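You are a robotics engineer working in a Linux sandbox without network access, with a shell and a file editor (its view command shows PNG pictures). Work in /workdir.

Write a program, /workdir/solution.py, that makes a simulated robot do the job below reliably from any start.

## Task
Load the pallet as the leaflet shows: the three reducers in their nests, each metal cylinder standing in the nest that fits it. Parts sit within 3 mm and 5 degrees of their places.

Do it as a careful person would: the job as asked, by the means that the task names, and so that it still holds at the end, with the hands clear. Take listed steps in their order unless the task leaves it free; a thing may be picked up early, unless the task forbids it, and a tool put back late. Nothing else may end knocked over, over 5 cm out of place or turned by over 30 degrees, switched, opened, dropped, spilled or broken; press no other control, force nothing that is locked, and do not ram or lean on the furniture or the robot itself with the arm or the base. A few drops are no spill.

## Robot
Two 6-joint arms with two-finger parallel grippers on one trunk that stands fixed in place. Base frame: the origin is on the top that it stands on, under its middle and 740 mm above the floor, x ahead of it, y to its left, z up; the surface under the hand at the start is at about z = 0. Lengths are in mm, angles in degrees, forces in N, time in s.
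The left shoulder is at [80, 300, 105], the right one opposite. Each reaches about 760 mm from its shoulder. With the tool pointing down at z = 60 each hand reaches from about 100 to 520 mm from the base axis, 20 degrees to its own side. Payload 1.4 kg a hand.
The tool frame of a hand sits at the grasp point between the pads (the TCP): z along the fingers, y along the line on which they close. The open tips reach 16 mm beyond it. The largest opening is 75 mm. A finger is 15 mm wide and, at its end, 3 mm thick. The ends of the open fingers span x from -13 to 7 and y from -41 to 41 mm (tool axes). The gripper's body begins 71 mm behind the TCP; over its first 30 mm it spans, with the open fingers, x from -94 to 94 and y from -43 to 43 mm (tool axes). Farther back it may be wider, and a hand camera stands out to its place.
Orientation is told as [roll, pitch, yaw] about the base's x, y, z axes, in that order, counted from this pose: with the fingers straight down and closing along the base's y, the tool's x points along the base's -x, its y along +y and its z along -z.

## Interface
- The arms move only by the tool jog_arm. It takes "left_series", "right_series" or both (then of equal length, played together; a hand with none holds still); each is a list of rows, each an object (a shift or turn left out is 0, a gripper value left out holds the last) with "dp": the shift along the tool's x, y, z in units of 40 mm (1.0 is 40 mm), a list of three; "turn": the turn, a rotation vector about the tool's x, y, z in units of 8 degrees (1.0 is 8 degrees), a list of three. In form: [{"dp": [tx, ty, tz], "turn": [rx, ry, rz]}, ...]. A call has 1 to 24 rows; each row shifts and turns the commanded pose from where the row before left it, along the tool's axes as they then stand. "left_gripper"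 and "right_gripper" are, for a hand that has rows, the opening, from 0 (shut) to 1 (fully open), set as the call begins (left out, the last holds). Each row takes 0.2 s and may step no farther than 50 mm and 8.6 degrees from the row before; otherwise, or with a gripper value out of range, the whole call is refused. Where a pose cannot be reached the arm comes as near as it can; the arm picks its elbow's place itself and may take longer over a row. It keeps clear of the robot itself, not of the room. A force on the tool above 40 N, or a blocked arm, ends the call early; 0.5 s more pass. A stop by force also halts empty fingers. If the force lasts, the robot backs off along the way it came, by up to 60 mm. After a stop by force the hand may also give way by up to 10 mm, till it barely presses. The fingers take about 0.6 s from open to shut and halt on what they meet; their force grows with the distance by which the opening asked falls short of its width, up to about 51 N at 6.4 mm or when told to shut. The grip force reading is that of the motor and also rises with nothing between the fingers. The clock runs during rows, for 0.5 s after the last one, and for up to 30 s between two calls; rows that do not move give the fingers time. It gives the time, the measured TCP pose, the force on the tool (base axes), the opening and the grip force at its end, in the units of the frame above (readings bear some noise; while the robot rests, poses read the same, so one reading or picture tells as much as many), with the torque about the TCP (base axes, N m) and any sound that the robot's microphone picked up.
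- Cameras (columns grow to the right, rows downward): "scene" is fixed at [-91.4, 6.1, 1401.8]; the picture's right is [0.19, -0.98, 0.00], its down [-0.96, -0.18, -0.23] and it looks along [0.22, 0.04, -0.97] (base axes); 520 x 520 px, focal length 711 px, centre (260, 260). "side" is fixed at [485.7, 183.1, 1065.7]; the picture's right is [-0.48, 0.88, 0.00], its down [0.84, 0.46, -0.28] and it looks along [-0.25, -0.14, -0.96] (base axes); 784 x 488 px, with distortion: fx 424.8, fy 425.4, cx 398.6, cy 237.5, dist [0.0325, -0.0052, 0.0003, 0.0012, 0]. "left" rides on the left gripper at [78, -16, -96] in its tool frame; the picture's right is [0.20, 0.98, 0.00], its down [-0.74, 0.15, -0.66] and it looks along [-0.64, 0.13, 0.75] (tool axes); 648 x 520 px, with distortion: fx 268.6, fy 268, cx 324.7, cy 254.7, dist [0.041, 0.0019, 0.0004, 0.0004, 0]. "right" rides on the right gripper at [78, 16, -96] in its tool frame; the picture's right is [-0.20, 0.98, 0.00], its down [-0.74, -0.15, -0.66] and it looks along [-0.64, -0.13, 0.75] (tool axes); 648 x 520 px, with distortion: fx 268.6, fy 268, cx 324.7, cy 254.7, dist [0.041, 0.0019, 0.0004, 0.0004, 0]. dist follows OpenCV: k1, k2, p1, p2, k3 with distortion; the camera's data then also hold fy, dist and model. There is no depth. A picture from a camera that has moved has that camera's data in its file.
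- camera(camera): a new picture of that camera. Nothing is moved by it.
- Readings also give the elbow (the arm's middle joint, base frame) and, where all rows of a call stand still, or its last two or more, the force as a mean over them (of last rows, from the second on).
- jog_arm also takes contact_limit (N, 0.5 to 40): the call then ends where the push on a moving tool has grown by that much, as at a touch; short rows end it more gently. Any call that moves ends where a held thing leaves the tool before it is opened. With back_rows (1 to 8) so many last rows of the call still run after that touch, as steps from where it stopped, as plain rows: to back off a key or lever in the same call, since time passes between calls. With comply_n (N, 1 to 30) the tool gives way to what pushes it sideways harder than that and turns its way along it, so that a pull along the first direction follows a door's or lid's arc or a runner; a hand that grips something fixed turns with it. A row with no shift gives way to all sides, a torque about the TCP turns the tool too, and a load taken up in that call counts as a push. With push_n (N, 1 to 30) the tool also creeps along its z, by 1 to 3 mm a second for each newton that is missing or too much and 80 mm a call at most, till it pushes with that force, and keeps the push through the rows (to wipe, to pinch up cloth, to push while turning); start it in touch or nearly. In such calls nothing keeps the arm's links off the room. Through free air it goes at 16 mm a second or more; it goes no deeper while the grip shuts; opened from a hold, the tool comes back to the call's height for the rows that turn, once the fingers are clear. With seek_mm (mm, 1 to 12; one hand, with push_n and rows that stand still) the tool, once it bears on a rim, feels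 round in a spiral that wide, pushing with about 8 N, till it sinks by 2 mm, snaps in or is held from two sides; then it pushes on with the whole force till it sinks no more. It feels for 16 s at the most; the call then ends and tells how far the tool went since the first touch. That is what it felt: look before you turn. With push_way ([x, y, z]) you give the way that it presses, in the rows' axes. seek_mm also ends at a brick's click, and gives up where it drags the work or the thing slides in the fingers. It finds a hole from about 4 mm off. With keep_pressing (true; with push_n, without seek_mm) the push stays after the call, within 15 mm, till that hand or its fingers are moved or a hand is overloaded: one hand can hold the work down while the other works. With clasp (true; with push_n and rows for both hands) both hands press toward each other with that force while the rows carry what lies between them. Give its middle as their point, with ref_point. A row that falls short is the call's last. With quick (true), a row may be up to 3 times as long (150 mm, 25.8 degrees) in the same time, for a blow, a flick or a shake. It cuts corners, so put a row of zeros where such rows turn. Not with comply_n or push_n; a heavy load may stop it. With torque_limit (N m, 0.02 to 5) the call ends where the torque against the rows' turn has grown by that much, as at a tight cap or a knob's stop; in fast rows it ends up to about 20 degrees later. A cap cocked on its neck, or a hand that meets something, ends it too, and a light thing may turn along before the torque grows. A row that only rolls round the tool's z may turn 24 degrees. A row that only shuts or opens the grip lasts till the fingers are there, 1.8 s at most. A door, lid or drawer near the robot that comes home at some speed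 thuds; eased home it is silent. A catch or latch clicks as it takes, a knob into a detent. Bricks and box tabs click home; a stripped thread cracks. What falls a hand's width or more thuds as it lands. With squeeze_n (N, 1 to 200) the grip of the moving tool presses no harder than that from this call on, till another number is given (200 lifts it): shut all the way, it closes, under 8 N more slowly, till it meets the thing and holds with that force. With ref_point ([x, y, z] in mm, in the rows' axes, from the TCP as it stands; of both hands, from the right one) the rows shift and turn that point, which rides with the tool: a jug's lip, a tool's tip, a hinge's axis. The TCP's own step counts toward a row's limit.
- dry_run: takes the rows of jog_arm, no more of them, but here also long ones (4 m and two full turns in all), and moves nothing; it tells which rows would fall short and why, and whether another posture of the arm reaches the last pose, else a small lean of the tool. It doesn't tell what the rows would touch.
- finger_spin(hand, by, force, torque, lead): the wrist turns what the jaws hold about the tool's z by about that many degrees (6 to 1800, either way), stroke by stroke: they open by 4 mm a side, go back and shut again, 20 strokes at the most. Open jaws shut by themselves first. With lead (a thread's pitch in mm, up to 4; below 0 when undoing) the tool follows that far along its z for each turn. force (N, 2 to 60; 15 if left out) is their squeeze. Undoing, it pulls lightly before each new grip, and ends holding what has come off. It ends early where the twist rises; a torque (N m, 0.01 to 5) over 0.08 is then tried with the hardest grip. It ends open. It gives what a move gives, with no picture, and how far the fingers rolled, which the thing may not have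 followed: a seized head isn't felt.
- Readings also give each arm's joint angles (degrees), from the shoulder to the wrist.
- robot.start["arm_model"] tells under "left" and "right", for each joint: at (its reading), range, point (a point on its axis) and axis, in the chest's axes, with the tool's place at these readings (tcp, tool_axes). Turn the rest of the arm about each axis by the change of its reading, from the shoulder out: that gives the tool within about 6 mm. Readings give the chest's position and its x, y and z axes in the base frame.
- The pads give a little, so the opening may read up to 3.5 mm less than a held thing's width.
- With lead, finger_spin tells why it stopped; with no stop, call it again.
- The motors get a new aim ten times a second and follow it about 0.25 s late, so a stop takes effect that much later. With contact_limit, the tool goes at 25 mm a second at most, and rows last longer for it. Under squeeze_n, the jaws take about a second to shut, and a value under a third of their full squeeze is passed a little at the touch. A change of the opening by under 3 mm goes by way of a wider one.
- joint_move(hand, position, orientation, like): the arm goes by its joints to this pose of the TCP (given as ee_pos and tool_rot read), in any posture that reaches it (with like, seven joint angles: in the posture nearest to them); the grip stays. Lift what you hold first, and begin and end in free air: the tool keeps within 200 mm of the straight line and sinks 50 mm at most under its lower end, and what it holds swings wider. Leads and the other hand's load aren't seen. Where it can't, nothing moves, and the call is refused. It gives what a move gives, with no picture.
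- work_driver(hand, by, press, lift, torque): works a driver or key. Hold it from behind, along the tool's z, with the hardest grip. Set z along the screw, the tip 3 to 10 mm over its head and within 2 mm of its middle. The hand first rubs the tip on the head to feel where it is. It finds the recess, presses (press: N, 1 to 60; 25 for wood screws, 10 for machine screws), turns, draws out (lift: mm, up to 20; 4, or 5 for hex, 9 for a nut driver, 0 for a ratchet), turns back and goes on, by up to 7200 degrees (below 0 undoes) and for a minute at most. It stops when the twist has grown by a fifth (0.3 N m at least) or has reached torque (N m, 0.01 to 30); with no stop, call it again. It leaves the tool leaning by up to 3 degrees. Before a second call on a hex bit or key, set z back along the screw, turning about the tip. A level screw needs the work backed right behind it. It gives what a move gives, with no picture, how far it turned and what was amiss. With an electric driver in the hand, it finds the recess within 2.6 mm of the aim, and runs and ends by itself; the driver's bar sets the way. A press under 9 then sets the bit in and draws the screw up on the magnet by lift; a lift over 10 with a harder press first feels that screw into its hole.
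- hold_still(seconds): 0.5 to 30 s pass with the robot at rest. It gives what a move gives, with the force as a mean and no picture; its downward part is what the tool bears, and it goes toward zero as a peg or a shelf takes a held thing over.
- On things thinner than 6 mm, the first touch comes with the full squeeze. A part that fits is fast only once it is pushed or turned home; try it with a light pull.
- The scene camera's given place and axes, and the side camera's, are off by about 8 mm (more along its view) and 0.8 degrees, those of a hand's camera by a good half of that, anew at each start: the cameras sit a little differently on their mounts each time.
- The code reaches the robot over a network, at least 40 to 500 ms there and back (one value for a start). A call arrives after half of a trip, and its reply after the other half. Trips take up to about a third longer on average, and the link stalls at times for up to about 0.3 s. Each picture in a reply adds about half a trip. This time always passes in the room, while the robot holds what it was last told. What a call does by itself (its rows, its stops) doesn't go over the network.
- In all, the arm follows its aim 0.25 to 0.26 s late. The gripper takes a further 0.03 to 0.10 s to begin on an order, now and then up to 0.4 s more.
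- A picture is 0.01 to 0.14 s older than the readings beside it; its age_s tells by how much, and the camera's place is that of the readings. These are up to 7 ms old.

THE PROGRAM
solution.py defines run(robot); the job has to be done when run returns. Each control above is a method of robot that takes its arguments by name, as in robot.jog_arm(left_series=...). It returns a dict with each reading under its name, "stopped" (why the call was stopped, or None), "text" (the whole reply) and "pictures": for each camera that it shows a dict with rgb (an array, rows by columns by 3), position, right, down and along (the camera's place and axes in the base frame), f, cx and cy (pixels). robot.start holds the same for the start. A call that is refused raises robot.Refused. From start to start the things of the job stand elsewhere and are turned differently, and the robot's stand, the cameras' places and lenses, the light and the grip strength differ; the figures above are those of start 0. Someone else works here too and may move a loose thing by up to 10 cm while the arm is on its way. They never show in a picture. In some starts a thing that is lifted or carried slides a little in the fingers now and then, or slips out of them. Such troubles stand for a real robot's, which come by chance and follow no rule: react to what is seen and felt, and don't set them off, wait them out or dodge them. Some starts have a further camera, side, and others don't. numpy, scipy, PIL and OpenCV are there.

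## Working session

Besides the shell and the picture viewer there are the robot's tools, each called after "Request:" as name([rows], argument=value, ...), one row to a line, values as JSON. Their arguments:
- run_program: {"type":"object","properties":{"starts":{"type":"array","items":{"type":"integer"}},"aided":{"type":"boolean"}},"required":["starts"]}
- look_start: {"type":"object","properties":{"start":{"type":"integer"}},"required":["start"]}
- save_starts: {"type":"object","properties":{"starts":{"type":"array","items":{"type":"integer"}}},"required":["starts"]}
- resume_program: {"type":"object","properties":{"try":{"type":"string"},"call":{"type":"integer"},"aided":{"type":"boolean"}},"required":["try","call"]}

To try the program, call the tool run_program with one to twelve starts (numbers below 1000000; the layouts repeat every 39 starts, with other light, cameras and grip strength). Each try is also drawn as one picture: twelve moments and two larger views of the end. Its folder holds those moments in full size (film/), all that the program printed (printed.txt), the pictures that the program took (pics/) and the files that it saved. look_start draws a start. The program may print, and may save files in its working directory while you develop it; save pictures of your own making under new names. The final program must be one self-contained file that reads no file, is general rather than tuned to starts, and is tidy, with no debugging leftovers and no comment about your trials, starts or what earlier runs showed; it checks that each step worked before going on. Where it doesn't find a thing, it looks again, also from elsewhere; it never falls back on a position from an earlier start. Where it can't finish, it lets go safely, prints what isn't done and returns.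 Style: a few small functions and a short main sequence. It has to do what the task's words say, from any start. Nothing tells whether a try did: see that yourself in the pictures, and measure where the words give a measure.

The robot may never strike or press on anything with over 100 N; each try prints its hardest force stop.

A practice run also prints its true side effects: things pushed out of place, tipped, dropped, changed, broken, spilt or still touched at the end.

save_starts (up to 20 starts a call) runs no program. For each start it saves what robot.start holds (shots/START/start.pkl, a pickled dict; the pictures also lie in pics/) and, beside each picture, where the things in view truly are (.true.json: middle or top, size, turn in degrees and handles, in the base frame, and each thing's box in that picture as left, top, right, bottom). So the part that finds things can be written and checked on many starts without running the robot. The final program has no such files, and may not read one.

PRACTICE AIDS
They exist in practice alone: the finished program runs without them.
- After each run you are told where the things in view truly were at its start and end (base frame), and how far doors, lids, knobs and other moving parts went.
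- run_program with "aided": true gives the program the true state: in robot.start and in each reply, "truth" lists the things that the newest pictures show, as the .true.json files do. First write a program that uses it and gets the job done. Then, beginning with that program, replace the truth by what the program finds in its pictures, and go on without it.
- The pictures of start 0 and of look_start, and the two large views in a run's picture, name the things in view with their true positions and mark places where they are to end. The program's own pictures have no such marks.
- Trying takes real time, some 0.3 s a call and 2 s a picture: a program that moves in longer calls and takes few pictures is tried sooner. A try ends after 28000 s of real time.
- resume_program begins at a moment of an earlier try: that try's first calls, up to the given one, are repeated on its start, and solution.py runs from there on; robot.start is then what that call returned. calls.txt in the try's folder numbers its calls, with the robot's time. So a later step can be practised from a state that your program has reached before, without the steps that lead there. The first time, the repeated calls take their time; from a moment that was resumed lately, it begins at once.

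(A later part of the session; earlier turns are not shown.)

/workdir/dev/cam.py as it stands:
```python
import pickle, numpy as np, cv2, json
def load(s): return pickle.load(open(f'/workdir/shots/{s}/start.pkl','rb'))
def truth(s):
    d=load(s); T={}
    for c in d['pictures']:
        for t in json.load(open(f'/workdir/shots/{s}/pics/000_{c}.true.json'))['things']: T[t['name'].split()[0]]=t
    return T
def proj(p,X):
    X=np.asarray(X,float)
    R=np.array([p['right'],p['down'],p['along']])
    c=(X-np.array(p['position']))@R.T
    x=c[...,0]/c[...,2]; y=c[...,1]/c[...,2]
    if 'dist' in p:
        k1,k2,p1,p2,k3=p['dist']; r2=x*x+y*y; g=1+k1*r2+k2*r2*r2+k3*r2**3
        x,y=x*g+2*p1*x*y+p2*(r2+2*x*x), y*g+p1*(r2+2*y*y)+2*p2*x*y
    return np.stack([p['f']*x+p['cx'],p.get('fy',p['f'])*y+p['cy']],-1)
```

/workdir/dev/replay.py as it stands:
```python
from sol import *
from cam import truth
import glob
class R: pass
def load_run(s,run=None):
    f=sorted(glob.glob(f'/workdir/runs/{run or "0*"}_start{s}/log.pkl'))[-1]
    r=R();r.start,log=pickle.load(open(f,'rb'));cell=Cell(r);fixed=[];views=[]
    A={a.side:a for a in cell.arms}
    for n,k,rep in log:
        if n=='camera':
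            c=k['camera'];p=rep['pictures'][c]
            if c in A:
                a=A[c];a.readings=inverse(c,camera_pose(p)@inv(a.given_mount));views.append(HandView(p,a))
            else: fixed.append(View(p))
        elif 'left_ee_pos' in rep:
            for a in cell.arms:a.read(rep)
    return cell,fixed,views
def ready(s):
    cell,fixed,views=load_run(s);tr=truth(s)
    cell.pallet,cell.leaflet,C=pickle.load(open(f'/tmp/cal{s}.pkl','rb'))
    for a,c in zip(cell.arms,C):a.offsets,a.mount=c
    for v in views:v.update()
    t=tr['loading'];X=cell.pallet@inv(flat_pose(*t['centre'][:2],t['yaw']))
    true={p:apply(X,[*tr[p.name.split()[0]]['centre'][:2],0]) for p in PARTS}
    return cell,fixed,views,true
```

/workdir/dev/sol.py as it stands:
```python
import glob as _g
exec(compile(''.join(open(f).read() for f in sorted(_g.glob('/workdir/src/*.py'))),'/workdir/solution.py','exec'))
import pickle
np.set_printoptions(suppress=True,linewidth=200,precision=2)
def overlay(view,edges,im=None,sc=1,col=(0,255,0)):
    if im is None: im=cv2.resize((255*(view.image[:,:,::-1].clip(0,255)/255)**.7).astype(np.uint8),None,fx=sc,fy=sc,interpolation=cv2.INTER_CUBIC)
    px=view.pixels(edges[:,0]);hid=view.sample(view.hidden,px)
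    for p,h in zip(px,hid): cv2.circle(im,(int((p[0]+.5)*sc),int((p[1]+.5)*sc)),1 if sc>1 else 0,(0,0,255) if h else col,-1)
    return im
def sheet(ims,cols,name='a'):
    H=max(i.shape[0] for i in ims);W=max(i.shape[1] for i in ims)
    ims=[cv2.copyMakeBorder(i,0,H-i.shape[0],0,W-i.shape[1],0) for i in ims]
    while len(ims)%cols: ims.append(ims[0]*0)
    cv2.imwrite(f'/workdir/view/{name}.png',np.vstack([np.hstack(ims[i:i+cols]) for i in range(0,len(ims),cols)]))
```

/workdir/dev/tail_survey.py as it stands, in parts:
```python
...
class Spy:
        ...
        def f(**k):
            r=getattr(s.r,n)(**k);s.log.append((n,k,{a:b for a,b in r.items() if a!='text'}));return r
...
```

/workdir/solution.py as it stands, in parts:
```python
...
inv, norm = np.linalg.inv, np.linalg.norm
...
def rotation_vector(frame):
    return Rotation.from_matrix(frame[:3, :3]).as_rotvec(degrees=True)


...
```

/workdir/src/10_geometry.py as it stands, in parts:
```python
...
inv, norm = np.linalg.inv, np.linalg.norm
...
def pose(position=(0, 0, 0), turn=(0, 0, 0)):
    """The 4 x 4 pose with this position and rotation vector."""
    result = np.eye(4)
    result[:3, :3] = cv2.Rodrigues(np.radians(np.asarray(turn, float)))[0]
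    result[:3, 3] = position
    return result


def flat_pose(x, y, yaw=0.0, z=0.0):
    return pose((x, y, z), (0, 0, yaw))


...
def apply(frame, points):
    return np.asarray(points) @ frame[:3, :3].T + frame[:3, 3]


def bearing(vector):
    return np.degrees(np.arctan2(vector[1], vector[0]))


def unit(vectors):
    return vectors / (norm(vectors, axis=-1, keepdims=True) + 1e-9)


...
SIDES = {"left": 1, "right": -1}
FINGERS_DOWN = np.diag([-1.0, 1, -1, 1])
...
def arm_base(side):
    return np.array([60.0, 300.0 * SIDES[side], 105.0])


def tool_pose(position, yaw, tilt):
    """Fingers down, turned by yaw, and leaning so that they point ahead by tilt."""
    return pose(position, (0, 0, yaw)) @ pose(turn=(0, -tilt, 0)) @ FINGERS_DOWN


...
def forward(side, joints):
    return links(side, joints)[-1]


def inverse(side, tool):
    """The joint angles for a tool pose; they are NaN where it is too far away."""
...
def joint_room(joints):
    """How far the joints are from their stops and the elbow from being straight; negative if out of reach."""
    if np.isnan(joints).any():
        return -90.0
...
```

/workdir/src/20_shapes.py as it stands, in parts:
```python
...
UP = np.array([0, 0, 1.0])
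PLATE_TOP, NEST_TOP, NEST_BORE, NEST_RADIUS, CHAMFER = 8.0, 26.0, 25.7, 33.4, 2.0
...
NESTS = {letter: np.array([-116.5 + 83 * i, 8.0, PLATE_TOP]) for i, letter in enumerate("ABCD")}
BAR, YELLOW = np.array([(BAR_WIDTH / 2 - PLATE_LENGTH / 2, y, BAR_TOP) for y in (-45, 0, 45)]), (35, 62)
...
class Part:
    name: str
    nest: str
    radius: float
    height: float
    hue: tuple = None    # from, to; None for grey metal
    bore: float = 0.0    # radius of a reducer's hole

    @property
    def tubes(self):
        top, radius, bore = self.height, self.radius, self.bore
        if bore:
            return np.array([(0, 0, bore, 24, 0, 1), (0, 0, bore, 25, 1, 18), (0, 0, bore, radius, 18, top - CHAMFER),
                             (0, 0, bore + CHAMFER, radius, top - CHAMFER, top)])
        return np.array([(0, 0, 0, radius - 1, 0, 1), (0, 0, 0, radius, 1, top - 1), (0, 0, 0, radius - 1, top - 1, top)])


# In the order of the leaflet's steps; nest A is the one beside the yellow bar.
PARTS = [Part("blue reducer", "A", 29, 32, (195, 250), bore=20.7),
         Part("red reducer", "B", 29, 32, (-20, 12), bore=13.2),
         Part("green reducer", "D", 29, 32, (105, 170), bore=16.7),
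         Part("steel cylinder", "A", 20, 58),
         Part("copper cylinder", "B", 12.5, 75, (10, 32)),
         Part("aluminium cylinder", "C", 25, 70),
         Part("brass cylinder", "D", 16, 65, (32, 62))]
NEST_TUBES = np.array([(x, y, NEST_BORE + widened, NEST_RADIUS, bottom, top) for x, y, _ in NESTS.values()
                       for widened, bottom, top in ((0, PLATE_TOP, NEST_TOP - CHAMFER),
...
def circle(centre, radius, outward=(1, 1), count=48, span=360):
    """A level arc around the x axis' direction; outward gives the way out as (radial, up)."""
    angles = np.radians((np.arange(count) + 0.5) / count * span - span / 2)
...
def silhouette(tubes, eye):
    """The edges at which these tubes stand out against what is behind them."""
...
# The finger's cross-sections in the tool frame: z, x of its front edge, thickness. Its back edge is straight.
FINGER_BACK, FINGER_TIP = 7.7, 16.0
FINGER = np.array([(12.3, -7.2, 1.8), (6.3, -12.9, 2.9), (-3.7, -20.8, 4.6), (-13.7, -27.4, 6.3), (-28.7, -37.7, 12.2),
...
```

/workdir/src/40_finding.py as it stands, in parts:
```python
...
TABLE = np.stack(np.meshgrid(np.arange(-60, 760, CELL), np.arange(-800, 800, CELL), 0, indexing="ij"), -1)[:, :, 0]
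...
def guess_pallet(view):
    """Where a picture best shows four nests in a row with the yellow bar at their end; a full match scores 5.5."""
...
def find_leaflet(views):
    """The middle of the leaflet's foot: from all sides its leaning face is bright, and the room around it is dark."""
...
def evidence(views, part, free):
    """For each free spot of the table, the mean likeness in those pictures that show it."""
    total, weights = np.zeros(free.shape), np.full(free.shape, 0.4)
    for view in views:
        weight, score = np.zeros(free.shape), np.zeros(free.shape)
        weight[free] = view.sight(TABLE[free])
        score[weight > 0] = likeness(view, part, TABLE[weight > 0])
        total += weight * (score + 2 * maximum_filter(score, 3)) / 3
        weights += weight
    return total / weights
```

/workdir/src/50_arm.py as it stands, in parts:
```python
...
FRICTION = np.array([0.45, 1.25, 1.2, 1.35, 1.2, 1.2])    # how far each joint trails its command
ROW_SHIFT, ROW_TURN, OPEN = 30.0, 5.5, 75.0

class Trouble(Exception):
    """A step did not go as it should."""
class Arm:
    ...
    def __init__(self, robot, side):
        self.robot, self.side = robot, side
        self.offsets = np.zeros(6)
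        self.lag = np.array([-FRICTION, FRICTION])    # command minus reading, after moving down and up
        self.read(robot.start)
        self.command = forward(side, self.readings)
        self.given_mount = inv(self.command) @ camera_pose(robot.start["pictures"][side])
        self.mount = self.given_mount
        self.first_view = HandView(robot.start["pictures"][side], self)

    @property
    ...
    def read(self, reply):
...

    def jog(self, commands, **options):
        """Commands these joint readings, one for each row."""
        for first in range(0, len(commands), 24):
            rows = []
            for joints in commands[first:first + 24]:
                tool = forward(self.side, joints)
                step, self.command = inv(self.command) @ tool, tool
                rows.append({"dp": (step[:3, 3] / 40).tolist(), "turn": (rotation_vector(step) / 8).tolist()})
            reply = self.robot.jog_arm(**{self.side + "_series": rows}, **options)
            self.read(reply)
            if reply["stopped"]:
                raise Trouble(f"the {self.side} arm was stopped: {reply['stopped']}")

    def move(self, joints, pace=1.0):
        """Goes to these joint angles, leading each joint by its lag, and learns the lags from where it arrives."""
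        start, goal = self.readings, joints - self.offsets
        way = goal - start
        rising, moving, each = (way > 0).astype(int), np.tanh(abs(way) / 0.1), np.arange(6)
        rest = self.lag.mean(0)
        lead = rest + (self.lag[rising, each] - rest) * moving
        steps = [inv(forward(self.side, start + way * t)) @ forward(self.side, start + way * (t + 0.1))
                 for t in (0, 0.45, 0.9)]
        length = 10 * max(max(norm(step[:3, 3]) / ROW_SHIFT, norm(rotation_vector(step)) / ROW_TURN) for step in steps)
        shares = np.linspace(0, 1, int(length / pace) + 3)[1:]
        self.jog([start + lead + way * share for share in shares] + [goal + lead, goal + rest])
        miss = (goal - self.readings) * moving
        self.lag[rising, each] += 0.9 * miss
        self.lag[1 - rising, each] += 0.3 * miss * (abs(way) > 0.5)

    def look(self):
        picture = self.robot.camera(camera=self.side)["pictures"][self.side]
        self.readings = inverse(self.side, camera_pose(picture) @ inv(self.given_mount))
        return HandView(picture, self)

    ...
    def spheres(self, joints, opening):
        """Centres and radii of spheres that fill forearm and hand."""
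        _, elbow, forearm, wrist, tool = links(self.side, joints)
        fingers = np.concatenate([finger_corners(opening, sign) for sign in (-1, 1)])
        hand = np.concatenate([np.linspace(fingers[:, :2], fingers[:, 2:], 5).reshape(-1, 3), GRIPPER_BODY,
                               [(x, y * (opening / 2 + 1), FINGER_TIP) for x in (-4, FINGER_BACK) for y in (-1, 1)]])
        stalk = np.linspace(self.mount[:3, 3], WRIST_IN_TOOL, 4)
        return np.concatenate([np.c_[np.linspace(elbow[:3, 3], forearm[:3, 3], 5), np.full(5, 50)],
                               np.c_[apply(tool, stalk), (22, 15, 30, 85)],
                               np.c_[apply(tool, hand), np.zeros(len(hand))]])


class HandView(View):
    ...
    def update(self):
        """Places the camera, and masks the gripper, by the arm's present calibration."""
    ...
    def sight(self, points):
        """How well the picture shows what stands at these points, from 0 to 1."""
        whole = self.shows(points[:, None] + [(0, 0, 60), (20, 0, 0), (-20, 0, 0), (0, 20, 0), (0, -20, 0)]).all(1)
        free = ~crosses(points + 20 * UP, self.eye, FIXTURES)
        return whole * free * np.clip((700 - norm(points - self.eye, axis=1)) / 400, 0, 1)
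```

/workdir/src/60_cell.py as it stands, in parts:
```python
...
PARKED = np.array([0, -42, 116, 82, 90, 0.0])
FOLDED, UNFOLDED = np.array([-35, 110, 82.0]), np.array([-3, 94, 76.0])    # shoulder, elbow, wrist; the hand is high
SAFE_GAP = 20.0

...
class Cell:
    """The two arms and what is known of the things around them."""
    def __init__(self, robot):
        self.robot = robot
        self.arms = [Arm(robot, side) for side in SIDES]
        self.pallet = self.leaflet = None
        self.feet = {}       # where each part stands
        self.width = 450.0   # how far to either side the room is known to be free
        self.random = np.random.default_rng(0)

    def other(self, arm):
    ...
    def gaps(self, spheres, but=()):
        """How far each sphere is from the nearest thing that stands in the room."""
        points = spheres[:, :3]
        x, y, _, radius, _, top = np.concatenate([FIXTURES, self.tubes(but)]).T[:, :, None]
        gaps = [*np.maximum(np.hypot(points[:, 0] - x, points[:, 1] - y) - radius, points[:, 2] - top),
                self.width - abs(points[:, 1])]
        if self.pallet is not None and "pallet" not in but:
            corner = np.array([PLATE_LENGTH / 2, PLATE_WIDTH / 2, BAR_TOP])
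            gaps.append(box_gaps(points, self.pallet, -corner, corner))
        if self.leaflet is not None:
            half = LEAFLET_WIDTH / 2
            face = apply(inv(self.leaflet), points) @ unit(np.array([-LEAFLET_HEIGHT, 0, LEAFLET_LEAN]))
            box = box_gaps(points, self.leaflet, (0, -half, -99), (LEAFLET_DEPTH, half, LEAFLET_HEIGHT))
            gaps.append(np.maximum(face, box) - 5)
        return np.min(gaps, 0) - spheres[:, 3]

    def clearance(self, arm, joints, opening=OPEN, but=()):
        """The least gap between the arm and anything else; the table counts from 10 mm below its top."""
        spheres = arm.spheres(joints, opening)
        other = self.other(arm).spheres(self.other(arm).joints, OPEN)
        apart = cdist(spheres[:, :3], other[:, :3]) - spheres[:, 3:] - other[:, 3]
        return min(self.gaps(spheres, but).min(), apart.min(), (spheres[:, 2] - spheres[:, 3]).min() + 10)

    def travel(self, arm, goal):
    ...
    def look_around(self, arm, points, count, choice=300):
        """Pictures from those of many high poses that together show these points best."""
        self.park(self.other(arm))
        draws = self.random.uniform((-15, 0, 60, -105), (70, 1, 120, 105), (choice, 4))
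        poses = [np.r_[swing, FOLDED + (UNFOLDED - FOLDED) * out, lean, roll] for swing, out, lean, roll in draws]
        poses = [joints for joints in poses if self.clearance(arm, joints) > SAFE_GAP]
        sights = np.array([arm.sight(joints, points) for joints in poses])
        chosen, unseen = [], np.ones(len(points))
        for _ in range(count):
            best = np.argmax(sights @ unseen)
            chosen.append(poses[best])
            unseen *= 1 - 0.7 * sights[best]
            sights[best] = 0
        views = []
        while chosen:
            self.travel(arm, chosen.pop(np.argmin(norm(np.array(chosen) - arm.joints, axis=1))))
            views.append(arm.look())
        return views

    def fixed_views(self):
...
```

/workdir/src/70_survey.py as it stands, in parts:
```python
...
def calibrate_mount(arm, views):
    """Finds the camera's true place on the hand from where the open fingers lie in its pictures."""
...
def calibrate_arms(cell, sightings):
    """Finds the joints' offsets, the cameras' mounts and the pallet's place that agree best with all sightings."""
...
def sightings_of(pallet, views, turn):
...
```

View /workdir/view/a.png

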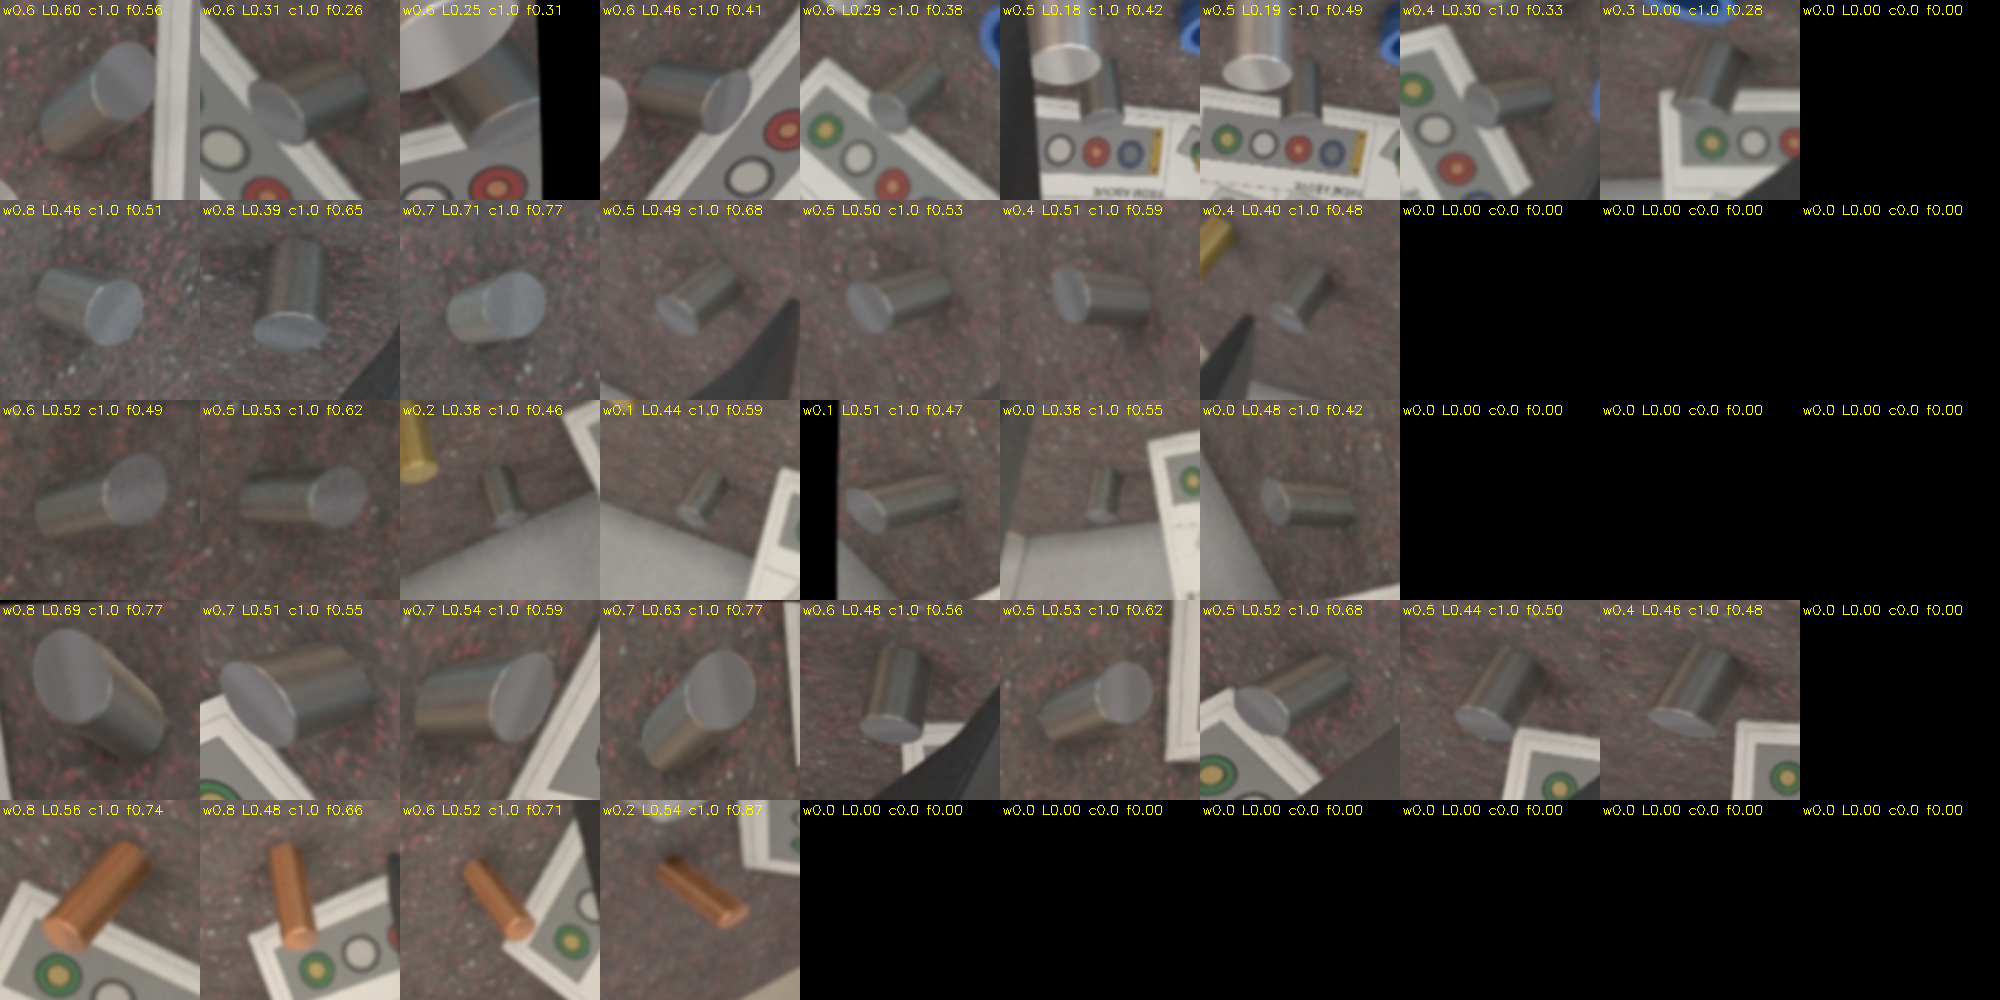

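```bash
cd /workdir/dev && cat > t_map.py <<'EOF'
from replay import *
import sys
ims=[]
for a in sys.argv[1:]:
    s,i=map(int,a.split(':'));cell,fixed,views,true=ready(s);p=PARTS[i];cell.width=800
    free=(cell.gaps(np.c_[TABLE.reshape(-1,3)+5*UP,np.zeros(TABLE.size//3)])>5).reshape(TABLE.shape[:2])
    E=evidence(views,p,free);im=cv2.applyColorMap(cv2.resize((E/.45*255).clip(0,255).astype(np.uint8)[::-1,::-1],None,fx=2,fy=2,interpolation=0),cv2.COLORMAP_JET)
    for q,t in true.items():cv2.circle(im,(int((797.5-t[1])/2.5),int((757.5-t[0])/2.5)),14,(255,255,255) if q is p else (0,0,0),1)
    ims.append(im)
sheet(ims,3)
EOF
python3 t_map.py 13:3 21:3 34:3 19:3 12:3 2:3
```

```text
(no output)
```

View /workdir/view/a.png

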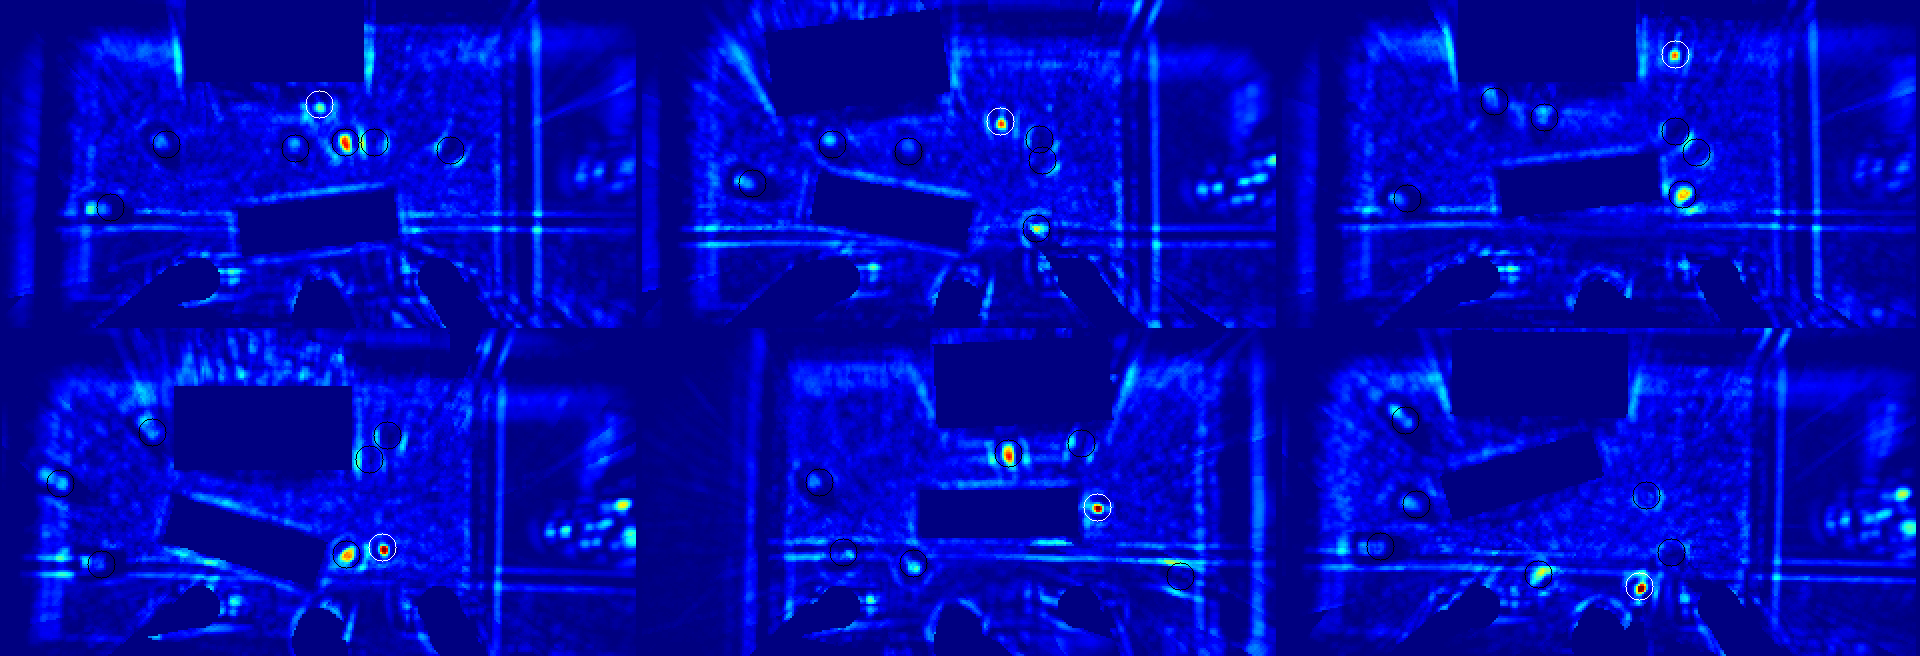

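```bash
cd /workdir && python3 - <<'EOF'
p='/workdir/src/20_shapes.py';s=open(p).read()
s=s.replace('''    height: float
    hue: tuple = None    # from, to; None for grey metal
    bore: float = 0.0    # radius of a reducer's hole
''','''    height: float
    rim: float           # how high the rim of its hole is above the plate
    hue: tuple = None    # from, to; None for grey metal
    bore: float = 0.0    # radius of a reducer's hole

    @property
    def opening(self):
        return min(2 * self.radius + 22, OPEN)

    def grip(self, tilt):
        """The pose of the tool that holds this part, with the finger tips clear of the rim when it is seated."""
        tips = max(self.rim + (2 if self.bore else 4), self.height - 30) + FINGER_BACK * np.sin(np.radians(tilt))
        return tool_pose(tips * UP, 0, tilt) @ pose((0, 0, -FINGER_TIP))

    def outline(self, eye):
        return silhouette(self.tubes, eye)

    def rims(self, count=8):
        return np.concatenate([circle(z * UP, self.radius, count=count)[:, 0] for z in (0, self.height)])
''')
i=s.index('PARTS = [');j=s.index('NEST_TUBES =')
s=s[:i]+'''PARTS = [Part("blue reducer", "A", 29, 32, rim=18, hue=(195, 250), bore=20.7),
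         Part("red reducer", "B", 29, 32, rim=18, hue=(-20, 12), bore=13.2),
         Part("green reducer", "D", 29, 32, rim=18, hue=(105, 170), bore=16.7),
         Part("steel cylinder", "A", 20, 58, rim=32),
         Part("copper cylinder", "B", 12.5, 75, rim=32, hue=(10, 32)),
         Part("aluminium cylinder", "C", 25, 70, rim=18),
         Part("brass cylinder", "D", 16, 65, rim=32, hue=(32, 62))]
'''+s[j:]
s=s.replace("FINGER_BACK, FINGER_TIP = 7.7, 16.0","FINGER_BACK, FINGER_TIP, OPEN = 7.7, 16.0, 75.0")
open(p,'w').write(s)

p='/workdir/src/50_arm.py';s=open(p).read()
s=s.replace("ROW_SHIFT, ROW_TURN, OPEN = 30.0, 5.5, 75.0","ROW_SHIFT, ROW_TURN = 30.0, 5.5")
s=s.replace('''        self.mount = self.given_mount
''','''        self.mount = self.given_mount
        self.part = self.held = None                  # what it holds, and the pose of that in the tool frame
''')
s=s.replace('''            if reply["stopped"]:
                raise Trouble(f"the {self.side} arm was stopped: {reply['stopped']}")
''','''            if reply["stopped"]:
                self.command_present_pose()
                raise Trouble(f"the {self.side} arm was stopped: {reply['stopped']}")

    def command_present_pose(self):
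        """After a stop the commanded pose is unknown, so it is set anew."""
        self.command = forward(self.side, self.readings + self.lag.mean(0))
        angles = Rotation.from_matrix((self.command @ FINGERS_DOWN)[:3, :3]).as_euler("xyz", degrees=True)
        self.read(self.robot.joint_move(hand=self.side, position=self.command[:3, 3].tolist(),
                                        orientation=angles.tolist(), like=np.insert(self.readings, 2, 0).tolist()))

    def set_opening(self, opening):
        self.read(self.robot.jog_arm(**{self.side + "_series": [{"dp": [0, 0, 0]}],
                                        self.side + "_gripper": opening / OPEN}))
''')
s=s.replace("def jog(self, commands, **options):","def jog(self, commands):").replace("rows}, **options)","rows})")
s=s.replace('''    def move(self, joints, pace=1.0):
        """Goes to these joint angles, leading each joint by its lag, and learns the lags from where it arrives."""
''','''    def move(self, joints, pace=1.0, free=True):
        """Goes to these joint angles, leading each joint by its lag; in free air it learns the lags from its miss."""
        if self.room(joints) < 0:
            raise Trouble(f"a pose is out of the {self.side} arm's reach")
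''')
s=s.replace("miss = (goal - self.readings) * moving\n","miss = (goal - self.readings) * moving * free\n")
s=s.replace('''    def look(self):''','''    def reach(self, tool, tolerance=0.8, pace=0.5):
        for _ in range(3):
            self.move(inverse(self.side, tool), pace)
            if norm(self.tool[:3, 3] - tool[:3, 3]) < tolerance:
                break

    def room(self, joints):
        return joint_room(joints - self.offsets)

    def raised(self, tool, height):
        """The joint angles for the tool that much higher, leaning outward as far as it must to get there."""
        position = tool[:3, 3]
        axis = unit(np.cross(position - arm_base(self.side), UP))
        for lean in range(0, 30, 4):
            joints = inverse(self.side, pose(position + height * UP, lean * axis) @ pose(-position) @ tool)
            if self.room(joints) > 5:
                break
        return joints

    def look(self):''')
s=s.replace('''        stalk = np''','''        if self.part:
            hand = np.concatenate([hand, apply(self.held, self.part.rims())])
        stalk = np''')
s=s.replace("np.clip((700 - norm(points - self.eye, axis=1)) / 400, 0, 1)","np.clip((750 - norm(points - self.eye, axis=1)) / 520, 0, 1) ** 2")
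open(p,'w').write(s)

p='/workdir/src/40_finding.py';s=open(p).read()
s=s.replace("np.full(free.shape, 0.4)","np.full(free.shape, 0.2)")
open(p,'w').write(s)

p='/workdir/src/60_cell.py';s=open(p).read()
s=s.replace('''FOLDED, UNFOLDED = np.array([-35, 110, 82.0]), np.array([-3, 94, 76.0])    # shoulder, elbow, wrist; the hand is high
''','''# Shoulder, elbow and wrist angles that hold the hand high, from near the arm's foot to far out.
FOLDED, HALFWAY, UNFOLDED = np.array([(-35, 110, 82.0), (-3, 94, 76), (26, 65, 70)])
''')
s=s.replace('''        draws = self.random.uniform((-15, 0, 60, -105), (70, 1, 120, 105), (choice, 4))
        poses = [np.r_[swing, FOLDED + (UNFOLDED - FOLDED) * out, lean, roll] for swing, out, lean, roll in draws]
''','''        farthest, outward = (HALFWAY, -15) if self.leaflet is None else (UNFOLDED, -70)
        draws = self.random.uniform((outward, 0, 60, -105), (70, 1, 120, 105), (choice, 4))
        poses = [np.r_[swing, FOLDED + (farthest - FOLDED) * out, lean, roll] for swing, out, lean, roll in draws]
''')
s=s.replace('''    def tubes(self''','''    def nearest_arm(self, point):
        return self.arms[int(point[1] < 0)]

    def seat(self, part):
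        return apply(self.pallet, NESTS[part.nest])

    def free(self, spots, radius, but=()):
        """Whether something of this radius could stand on each of these spots."""
        spheres = np.insert(spots.reshape(-1, 3) + 5 * UP, 3, radius, axis=1)
        return (self.gaps(spheres, but) > 0).reshape(spots.shape[:-1])

    def tubes(self''')
s=s.replace('''        gaps = [*np.maximum(np.hypot(points[:, 0] - x, points[:, 1] - y) - radius, points[:, 2] - top),
                self.width - abs(points[:, 1])]
''','''        gaps = [*np.maximum(np.hypot(points[:, 0] - x, points[:, 1] - y) - radius, points[:, 2] - top)]
''')
s=s.replace('''        return min(self.gaps(spheres, but).min(), apart.min(), (spheres[:, 2] - spheres[:, 3]).min() + 10)
''','''        walls = np.minimum(spheres[:, 2] + 10, self.widths[arm.side] - abs(spheres[:, 1])) - spheres[:, 3]
        return min(self.gaps(spheres, but).min(), apart.min(), walls.min())
''')
s=s.replace('''        self.width = 450.0   # how far to either side the room is known to be free
''','''        self.widths = dict.fromkeys(SIDES, 450.0)    # how far to either side the room is known to be free
''')
s=s.replace('''    def free(self''','''    def note(self, part, foot):
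        self.feet[part] = foot
        side = self.nearest_arm(foot).side
        self.widths[side] = max(self.widths[side], abs(foot[1]) + 130)

    def free(self''')
open(p,'w').write(s)
EOF
cat >> src/70_survey.py <<'EOF'
def sweep(cell, count):
    """Hand camera pictures of all of the table that is within reach."""
    views, spots = [], TABLE[::5, ::5].reshape(-1, 3)
    for arm in cell.arms:
        near = (norm((spots - arm_base(arm.side))[:, :2], axis=1) < 600) & (spots[:, 1] * SIDES[arm.side] > -50)
        views += cell.look_around(arm, spots[near], count)
    return views


def find_pallet(cell, views):
    """Looks for the pallet with the fixed cameras, with the arms in other poses, and at last in these views."""
    guesses = [guess_pallet(view) for view in cell.fixed_views()]
    for arm in cell.arms * 2:
        if max(score for score, _ in guesses) < 4.2:
            cell.look_around(arm, TABLE[40:41, 160], 1, choice=20)
            guesses += [guess_pallet(view) for view in cell.fixed_views()]
    if max(score for score, _ in guesses) < 4.2:
        guesses += [guess_pallet(view) for view in views]
    score, cell.pallet = max(guesses, key=lambda guess: guess[0])
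    if score < 2.5:
        raise Trouble("the pallet was not found")


def calibrate(cell, views):
    """Calibrates both arms on the pallet, and adds the pictures that it takes for this to views."""
    for arm in cell.arms:
        calibrate_mount(arm, [view for view in views if view.arm is arm])
    sightings = sightings_of(cell.pallet, views, 9)
    for arm in cell.arms[::-1]:
        for attempt in range(8):
            if attempt < 2 or sum(view.arm is arm for view, _, _ in sightings) < 3:
                views += cell.look_around(arm, apply(cell.pallet, [*NESTS.values(), BAR[1]]), 1, choice=60)
                sightings += sightings_of(cell.pallet, views[-1:], 9)
    if len({view.arm for view, _, _ in sightings}) < 2:
        raise Trouble("a hand camera does not see the pallet")
    calibrate_arms(cell, sightings)
    for view in views:
        view.update()


def find_part(cell, part, views):
    """Finds where a part stands. A doubtful place gets a closer look; if none holds, the table is swept again."""
    cell.feet.pop(part, None)
    free = cell.free(TABLE, part.radius - 10)
    for attempt in range(8):
        scores = evidence(views, part, free)
        spot = TABLE.reshape(-1, 3)[scores.argmax()]
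        near = norm(TABLE - spot, axis=2) < 25
        if 0.12 < scores.max() < 0.42:
            closer = cell.look_around(cell.nearest_arm(spot), spot[None], 2)
            scores = evidence(closer, part, free & near) * 1.5
            views += closer
        if scores.max() >= 0.42:
            return cell.note(part, TABLE.reshape(-1, 3)[scores.argmax()])
        free &= ~near
        if attempt % 3 == 2:
            views += sweep(cell, 4)
    raise Trouble(f"the {part.name} was not found")


def survey(cell):
    for arm in cell.arms:
        arm.move(PARKED)
    views = sweep(cell, 8)
    find_pallet(cell, views)
    calibrate(cell, views)
    cell.leaflet = find_leaflet(views)
    for part in sorted(PARTS, key=lambda part: (part.hue is None, -part.radius)):
        find_part(cell, part, views)


EOF
cat > src/80_planning.py <<'EOF'
# ---------------------------------------------------------------- choosing arm and grip

TILTS = (4, 11, 18, 25, 32, 39)
CARRY_HEIGHT, LOOK_DISTANCE, RELAY_COST = 105.0, 115.0, 5.0


@dataclass
class Stance:
    """How an arm holds a part that stands somewhere."""
    cost: float
    arm: Arm
    frame: np.ndarray    # the part's pose
    grip: np.ndarray     # the tool's pose in that

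    def backed(self, distance):
        return self.frame @ self.grip @ pose((0, 0, -distance))


def best_stance(cell, arm, part, foot, grip):
    """The way to turn the hand about a part that keeps it clearest of the joints' stops and of other things."""
    seated = foot[2] > PLATE_TOP / 2
    but = [part, "pallet", *(other for other in PARTS if other.nest == part.nest and other in cell.seated)] if seated else [part]
    best, ahead = Stance(np.inf, arm, pose(foot), grip), bearing(foot - arm_base(arm.side))
    for turn in sorted(range(-110, 111, 10), key=abs):
        stance = Stance(abs(turn) / 70, arm, pose(foot, (0, 0, ahead + turn)), grip)
        tool = stance.backed(0)
        poses = [inverse(arm.side, pose(height * UP) @ tool) for height in (0, part.rim + 12 if seated else 20)]
        if stance.cost > best.cost or min(map(arm.room, poses)) < 4:
            continue
        poses += [arm.raised(tool, CARRY_HEIGHT), arm.raised(stance.backed(50), 0), arm.raised(stance.backed(LOOK_DISTANCE), 0)]
        if min(map(arm.room, poses)) < 4:
            continue
        gap = min(cell.clearance(arm, joints, part.opening, but) for joints in poses)
        stance.cost += 50 / gap + 15 / min(map(arm.room, poses[:2])) if gap > 3 else np.inf
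        best = min(best, stance, key=lambda option: option.cost)
    return best


def best_transfer(cell, part, start, goal, arms):
    """The cheapest way for one of these arms to take a part from start to goal: its cost and first stance."""
    options = []
    for arm in arms:
        for tilt in TILTS:
            stance = best_stance(cell, arm, part, start, part.grip(tilt))
            if stance.cost < np.inf:
                options.append((stance.cost + best_stance(cell, arm, part, goal, stance.grip).cost + abs(tilt - 18) / 8, stance))
    return min(options, key=lambda option: option[0], default=(np.inf, None))


def open_spots(cell, part, arms):
    """Free spots of the table, the roomiest and handiest for these arms first."""
    spots = TABLE[30:115:4, 60:-60:4].reshape(-1, 3)
    room = cell.gaps(np.insert(spots + 5 * UP, 3, part.radius, axis=1), [part])
    stretch = np.max([abs(norm((spots - arm_base(arm.side))[:, :2], axis=1) - 300) for arm in arms], 0)
    order = np.argsort(stretch / 60 + 100 / np.maximum(room, 1))
    return spots[order][room[order] > 15]


def plan(cell, part):
    """The stance for picking a part up, and where to set it down on the way, if no arm does well in one go."""
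    start, seat = cell.feet[part], cell.seat(part)
    cost, stance = best_transfer(cell, part, start, seat, cell.arms)
    options = [(cost, stance, None)]
    if cost > 2 * RELAY_COST:
        giver, taker = (best_transfer(cell, part, foot, foot, cell.arms)[1] for foot in (start, seat))
        for spot in open_spots(cell, part, [giver.arm, taker.arm])[:24:3] if giver and taker else []:
            cost, stance = best_transfer(cell, part, start, spot, [giver.arm])
            options.append((cost + best_transfer(cell, part, spot, seat, [taker.arm])[0], stance, spot))
    cost, stance, spot = min(options, key=lambda option: option[0])
    if cost == np.inf:
        raise Trouble(f"no arm can take the {part.name} to its nest")
    return stance, spot


EOF
sed -i 's/^        self.feet = {}       # where each part stands/        self.feet = {}       # where each part stands\n        self.seated = []/' src/60_cell.py
cat > dev/t_plan.py <<'EOF'
from sol import *
from cam import load,truth
import sys,time
class R: pass
for s in range(int(sys.argv[1]),39,2):
    r=R();r.start=load(s);cell=Cell(r);tr=truth(s);t0=time.time()
    for a in cell.arms:a.readings=PARKED
    t=tr['loading'];cell.pallet=flat_pose(*t['centre'][:2],t['yaw']);t=tr['leaflet'];cell.leaflet=flat_pose(*t['centre'][:2],t['yaw']+90)@pose((-96.5,0,0))
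    for p in PARTS:cell.note(p,np.array([*tr[p.name.split()[0]]['centre'][:2],0.]))
    out=f'{s:2d}'
    for p in PARTS:
        out+=' |'
        for k in range(3):
            try:st,spot=plan(cell,p)
            except Trouble as e:out+=' FAIL '+p.name;break
            a=st.arm;e=best_stance(cell,a,p,cell.seat(p) if spot is None else spot,st.grip)
            tilt=np.degrees(np.arcsin(st.grip[0,2]));g=cell.clearance(a,inverse(a.side,st.backed(0)),p.opening,[p])
            out+=f' {a.side[0]}{tilt:.0f}:{st.cost:.0f}/{e.cost:.0f}'
            if spot is None:break
            cell.note(p,spot)
        cell.note(p,cell.seat(p));cell.seated.append(p)
    print(out,f'{time.time()-t0:.0f}s',flush=True)
EOF
cd dev; export OMP_NUM_THREADS=1 OPENBLAS_NUM_THREADS=1; python3 t_plan.py 0 > /tmp/a.txt & python3 t_plan.py 1 > /tmp/b.txt; wait; sort -n /tmp/a.txt /tmp/b.txt
```

```text
 0 | l18:2/2 | l18:2/3 | l18:2/2 | l39:4/3 | l18:2/2 | r4:3/2 r18:1/2 | r18:2/2 17s
 1 | l25:3/2 | l18:2/2 | l25:2/3 | r18:2/2 | r18:2/2 | r18:2/2 | r18:2/2 7s
 2 | l18:2/2 | l18:2/3 | l18:2/2 | l18:4/3 | l18:2/2 | l11:3/2 | r25:3/3 7s
 3 | l18:3/2 | l18:2/3 | l18:3/2 | l18:3/3 | l18:1/2 | l18:2/3 | l18:2/3 8s
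 4 | l18:2/2 | l18:2/3 | l18:2/2 | r18:2/2 | r18:2/2 | r18:3/3 | l39:3/3 6s
 5 | l18:3/2 | l18:2/3 | l18:2/2 | r18:3/3 | r18:2/2 | r18:1/2 | r18:1/4 6s
 6 | l18:2/2 | l18:2/3 | l18:2/2 | l18:3/3 | r4:4/2 l18:2/2 | r18:2/2 | r18:2/2 20s
 7 | l18:2/2 | l18:2/2 | l4:4/2 | r18:1/3 | r18:1/2 | r18:2/2 | r4:3/3 l18:2/2 21s
 8 | l18:2/2 | l18:2/2 | l11:3/2 | l18:2/3 | r25:3/2 | r18:2/2 | r18:1/2 7s
 9 | r18:2/2 | l18:2/3 | l18:2/2 | r18:1/2 | r18:2/2 | r18:2/2 | r18:2/3 8s
10 | l18:2/3 | l18:2/2 | l18:2/2 | r32:5/3 | r18:2/2 | r18:1/2 | l18:2/2 7s
11 | l11:3/2 | l18:2/2 | l18:2/2 | l18:3/3 | r18:3/2 | r18:2/2 | r18:2/2 9s
12 | l4:4/2 | l18:2/2 | r18:3/2 | r18:3/2 | r18:1/2 | r18:2/2 | r18:1/3 7s
13 | l18:2/2 | l18:2/2 | l18:2/2 | l25:3/2 | r18:3/2 | r18:1/2 | r18:1/3 8s
14 | l18:3/2 | l18:2/2 | l18:2/2 | l18:2/3 | r18:2/2 | r18:1/2 | r18:2/2 7s
15 | l18:2/2 | l18:2/2 | l18:2/3 | r18:3/2 | r18:2/2 | r18:2/3 | r18:1/3 7s
16 | l18:2/2 | l18:2/3 | l18:2/2 | r25:4/3 | r18:1/2 | l18:2/2 | r18:2/2 7s
17 | l18:2/2 | l18:2/3 | l4:14/3 | l25:2/3 | r4:3/2 l18:1/2 | r18:3/2 | r18:2/2 34s
18 | l18:2/2 | l18:2/2 | l18:3/3 | l18:3/2 | r18:4/3 | l18:2/2 | l18:2/3 8s
19 | l18:2/2 | l18:2/3 | l32:7/3 | r18:2/2 | r32:2/3 | l18:2/3 | r18:3/2 l18:2/3 37s
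20 | l18:2/2 | l18:2/2 | l18:2/2 | l18:2/2 | r18:2/2 | l18:1/2 | r4:5/3 8s
21 | l18:2/3 | l18:2/3 | l18:2/2 | l25:4/3 | r39:3/3 | r18:5/2 | r18:1/2 7s
22 | l18:2/2 | l18:2/2 | l11:2/3 | l18:2/2 | r25:2/3 | r18:2/1 l11:2/3 | r18:2/1 l11:2/4 39s
23 | l18:2/3 | l18:2/2 | l18:2/2 | r18:2/2 | r18:2/2 | r18:2/2 | r18:2/3 7s
24 | l18:2/2 | l18:2/2 | l18:2/2 | l18:3/2 | r39:1/3 | l18:3/3 | l25:2/3 7s
25 | l18:2/2 | l18:3/2 | l18:3/3 | l18:2/2 | l18:2/2 | l18:2/3 | r18:2/5 8s
26 | l18:2/2 | l18:2/3 | r18:4/2 | r18:2/2 | r18:2/2 | r18:1/3 | r18:2/3 8s
27 | l18:3/2 | l18:2/2 | r32:2/2 | r18:2/3 | r18:1/3 | r18:1/3 | r32:2/5 6s
28 | l18:2/2 | l18:2/3 | l18:2/2 | r18:2/2 | l32:2/2 | l18:3/3 | l18:3/3 7s
29 | l18:2/2 | l18:2/3 | l18:2/2 | l18:2/3 | l18:1/3 | l18:2/3 | l18:2/3 8s
30 | l18:2/2 | l18:2/2 | FAIL green reducer | r18:2/2 | r18:1/2 | l18:2/2 | r18:2/3 8s
31 | l18:2/2 | l18:2/3 | l4:5/2 | l18:1/3 | l18:3/2 | l18:2/3 | l18:2/3 8s
32 | l18:2/2 | l18:2/2 | l18:2/2 | r32:2/3 | r18:1/2 | r18:2/2 | r18:2/2 6s
33 | l11:2/3 | l18:2/2 | l18:2/2 | r18:3/2 l18:1/4 | l18:2/2 | r25:3/3 | r18:2/3 23s
34 | l18:2/2 | l18:2/2 | l18:2/2 | r32:3/2 | r18:2/2 | r18:3/3 | r32:2/4 6s
35 | l18:2/2 | l18:2/2 | l18:2/2 | r32:3/5 | r18:2/2 | r18:2/2 | r18:2/2 22s
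36 | r18:2/2 | l18:2/2 | l18:2/2 | r18:1/3 | r18:1/3 | r18:2/3 | l18:2/3 7s
37 | l18:2/2 | l18:2/2 | l18:2/3 | l18:2/2 | r18:1/2 | r18:3/2 | r18:2/3 7s
38 | l18:2/2 | l18:2/2 | l4:4/5 | l18:2/2 | l18:2/2 | r18:1/1 l11:2/4 | l4:3/6 50s
```

```bash
cd /workdir/dev; cat > t_one.py <<'EOF'
from sol import *
from cam import load,truth
import sys,time
class R: pass
for a in sys.argv[1:]:
    s,i=map(int,a.split(':'));p=PARTS[i]
    r=R();r.start=load(s);cell=Cell(r);tr=truth(s);t0=time.time()
    for a in cell.arms:a.readings=PARKED
    t=tr['loading'];cell.pallet=flat_pose(*t['centre'][:2],t['yaw']);t=tr['leaflet'];cell.leaflet=flat_pose(*t['centre'][:2],t['yaw']+90)@pose((-96.5,0,0))
    for q in PARTS:cell.note(q,np.array([*tr[q.name.split()[0]]['centre'][:2],0.]) if PARTS.index(q)>=i else cell.seat(q))
    foot=cell.feet[p];arm=cell.nearest_arm(foot);print(s,{q.name[:3]:tuple(f[:2].round()) for q,f in cell.feet.items()},cell.leaflet[:2,3])
    for tilt in (4,18,32):
        o=''
        for turn in range(-120,121,20):
            T=pose(foot,(0,0,bearing(foot-arm_base(arm.side))+turn))@p.grip(tilt);q=inverse(arm.side,T)
            if np.isnan(q).any():continue
            g=cell.gaps(arm.spheres(q,p.opening),[p]);o+=f' {turn}:{arm.room(q):.0f}/{cell.clearance(arm,q,p.opening,[p]):.0f}#{g.argmin()}'
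        print(tilt,o)
EOF
python3 t_one.py 30:2 17:2 19:2 | sed 's/np.float64//g'
```

```text
30 {'blu': ((170.0), (-120.0)), 'red': ((179.0), (-37.0)), 'gre': ((165.0), (317.0)), 'ste': ((257.0), (-286.0)), 'cop': ((419.0), (-354.0)), 'alu': ((435.0), (17.0)), 'bra': ((471.0), (-242.0))} [519.22  82.24]
4  -120:15/-30#8 -100:19/-27#8 -80:22/-17#8 -60:25/-8#8 -40:27/-18#5 -20:28/-44#5 0:28/-44#5 20:28/-16#5 40:27/-1#8 60:25/-8#8 80:22/-17#8 100:19/-27#8 120:15/-30#8
18  -120:-10/-19#8 -100:10/-23#8 -80:18/-26#8 -60:22/-26#8 -40:23/-26#8 -20:23/-48#5 0:22/-54#5 20:23/-26#8 40:23/-26#8 60:22/-26#8 80:18/-26#8 100:10/-23#8 120:-10/-19#8
32  -120:-27/-12#132 -100:-13/-15#132 -80:3/-21#8 -60:15/-33#8 -40:19/-33#8 -20:18/-37#5 0:16/-45#6 20:18/-33#8 40:19/-33#8 60:15/-33#8 80:3/-21#8 100:-13/-5#146 120:-27/-4#146
17 {'blu': ((332.0), (230.0)), 'red': ((332.0), (146.0)), 'gre': ((170.0), (282.0)), 'ste': ((337.0), (-151.0)), 'cop': ((187.0), (-239.0)), 'alu': ((443.0), (-1.0)), 'bra': ((247.0), (-357.0))} [543.63  42.05]
4  -120:14/-30#8 -100:20/-23#8 -80:23/-12#8 -60:26/-3#8 -40:27/-14#5 -20:28/-41#5 0:29/-40#5 20:28/-13#5 40:27/4#8 60:26/-3#8 80:23/-12#8 100:20/-23#8 120:14/-30#8
18  -120:-9/-14#8 -100:10/-18#8 -80:20/-23#8 -60:23/-26#8 -40:24/-26#8 -20:23/-47#5 0:23/-54#5 20:23/-26#8 40:24/-26#8 60:23/-26#8 80:20/-23#8 100:10/-18#8 120:-9/-14#8
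32  -120:-27/-2#134 -100:-12/0#132 -80:5/-16#8 -60:17/-33#8 -40:21/-33#8 -20:18/-39#5 0:17/-48#5 20:18/-33#8 40:21/-33#8 60:17/-33#8 80:5/-16#8 100:-12/0#146 120:-27/-2#148
19 {'blu': ((186.0), (79.0)), 'red': ((209.0), (159.0)), 'gre': ((495.0), (427.0)), 'ste': ((218.0), (-155.0)), 'cop': ((439.0), (-117.0)), 'alu': ((200.0), (-65.0)), 'bra': ((499.0), (-163.0))} [410.5 155. ]
4  -120:1/-58#8 -100:16/-59#8 -80:16/-56#8 -60:15/-50#8 -40:14/-41#8 -20:13/-30#8 0:13/-19#8 20:13/-10#8 40:14/-13#5 60:15/-39#5 80:16/-49#5 100:16/-35#5 120:1/-13#5
18  -120:-5/-18#148 -100:9/-14#8 -80:19/-15#8 -60:24/-20#134 -40:26/-24#134 -20:27/-27#8 0:28/-32#8 20:27/-37#8 40:26/-40#8 60:24/-44#5 80:19/-72#5 100:9/-56#5 120:-5/-38#8
32  -100:-0/-16#133 -80:20/-8#149 -60:30/-2#132 -40:35/-13#134 -20:38/-19#8 0:39/-21#8 20:38/-29#8 40:35/-42#8 60:30/-59#8 80:20/-89#5 100:-0/-81#8
```

```bash
cd /workdir && cat > dev/tail_dry.py <<'EOF'
def run(robot):
    cell=Cell(robot);arm=cell.arms[0]
    for a in cell.arms:a.move(PARKED)
    p=PARTS[2];first=True
    def rows(Ts):
        c=arm.command;o=[]
        for T in Ts:
            s=inv(c)@T;c=T;o.append({"dp":(s[:3,3]/40).tolist(),"turn":(rotation_vector(s)/8).tolist()})
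        return o
    txt=set()
    for r in (106,125):
      for tilt in (-10,-3,4,11,18):
        o=''
        for turn in range(-105,106,15):
            T=pose((60+r,300,0),(0,0,turn))@p.grip(tilt)
            rep=robot.dry_run(left_series=rows([pose((60,0,60))@T,pose((0,0,60))@T,T]))
            if first:print({k:v for k,v in rep.items()});first=False
            t=rep['text'];txt.add(t);o+='X' if 'short' in t and 'no row' not in t.lower() else '.'
        print(r,tilt,o)
    open('texts.txt','w').write('\n---\n'.join(txt))
    np.set_printoptions(suppress=True,precision=2)
    q=np.r_[10,HALFWAY,90,20.]
    arm.move(q);print('move',arm.joints-q)
    arm.command=arm.command@pose((5,5,5),(2,2,2));arm.command_present_pose();print('sync',arm.joints-q)
    q=q+[3,3,3,3,3,3];arm.move(q);print('move',arm.joints-q)
    q=q-[3,3,3,3,3,3];arm.move(q);print('move',arm.joints-q)
EOF
cat src/*.py dev/tail_dry.py > solution.py
```

```text
(no output)
```

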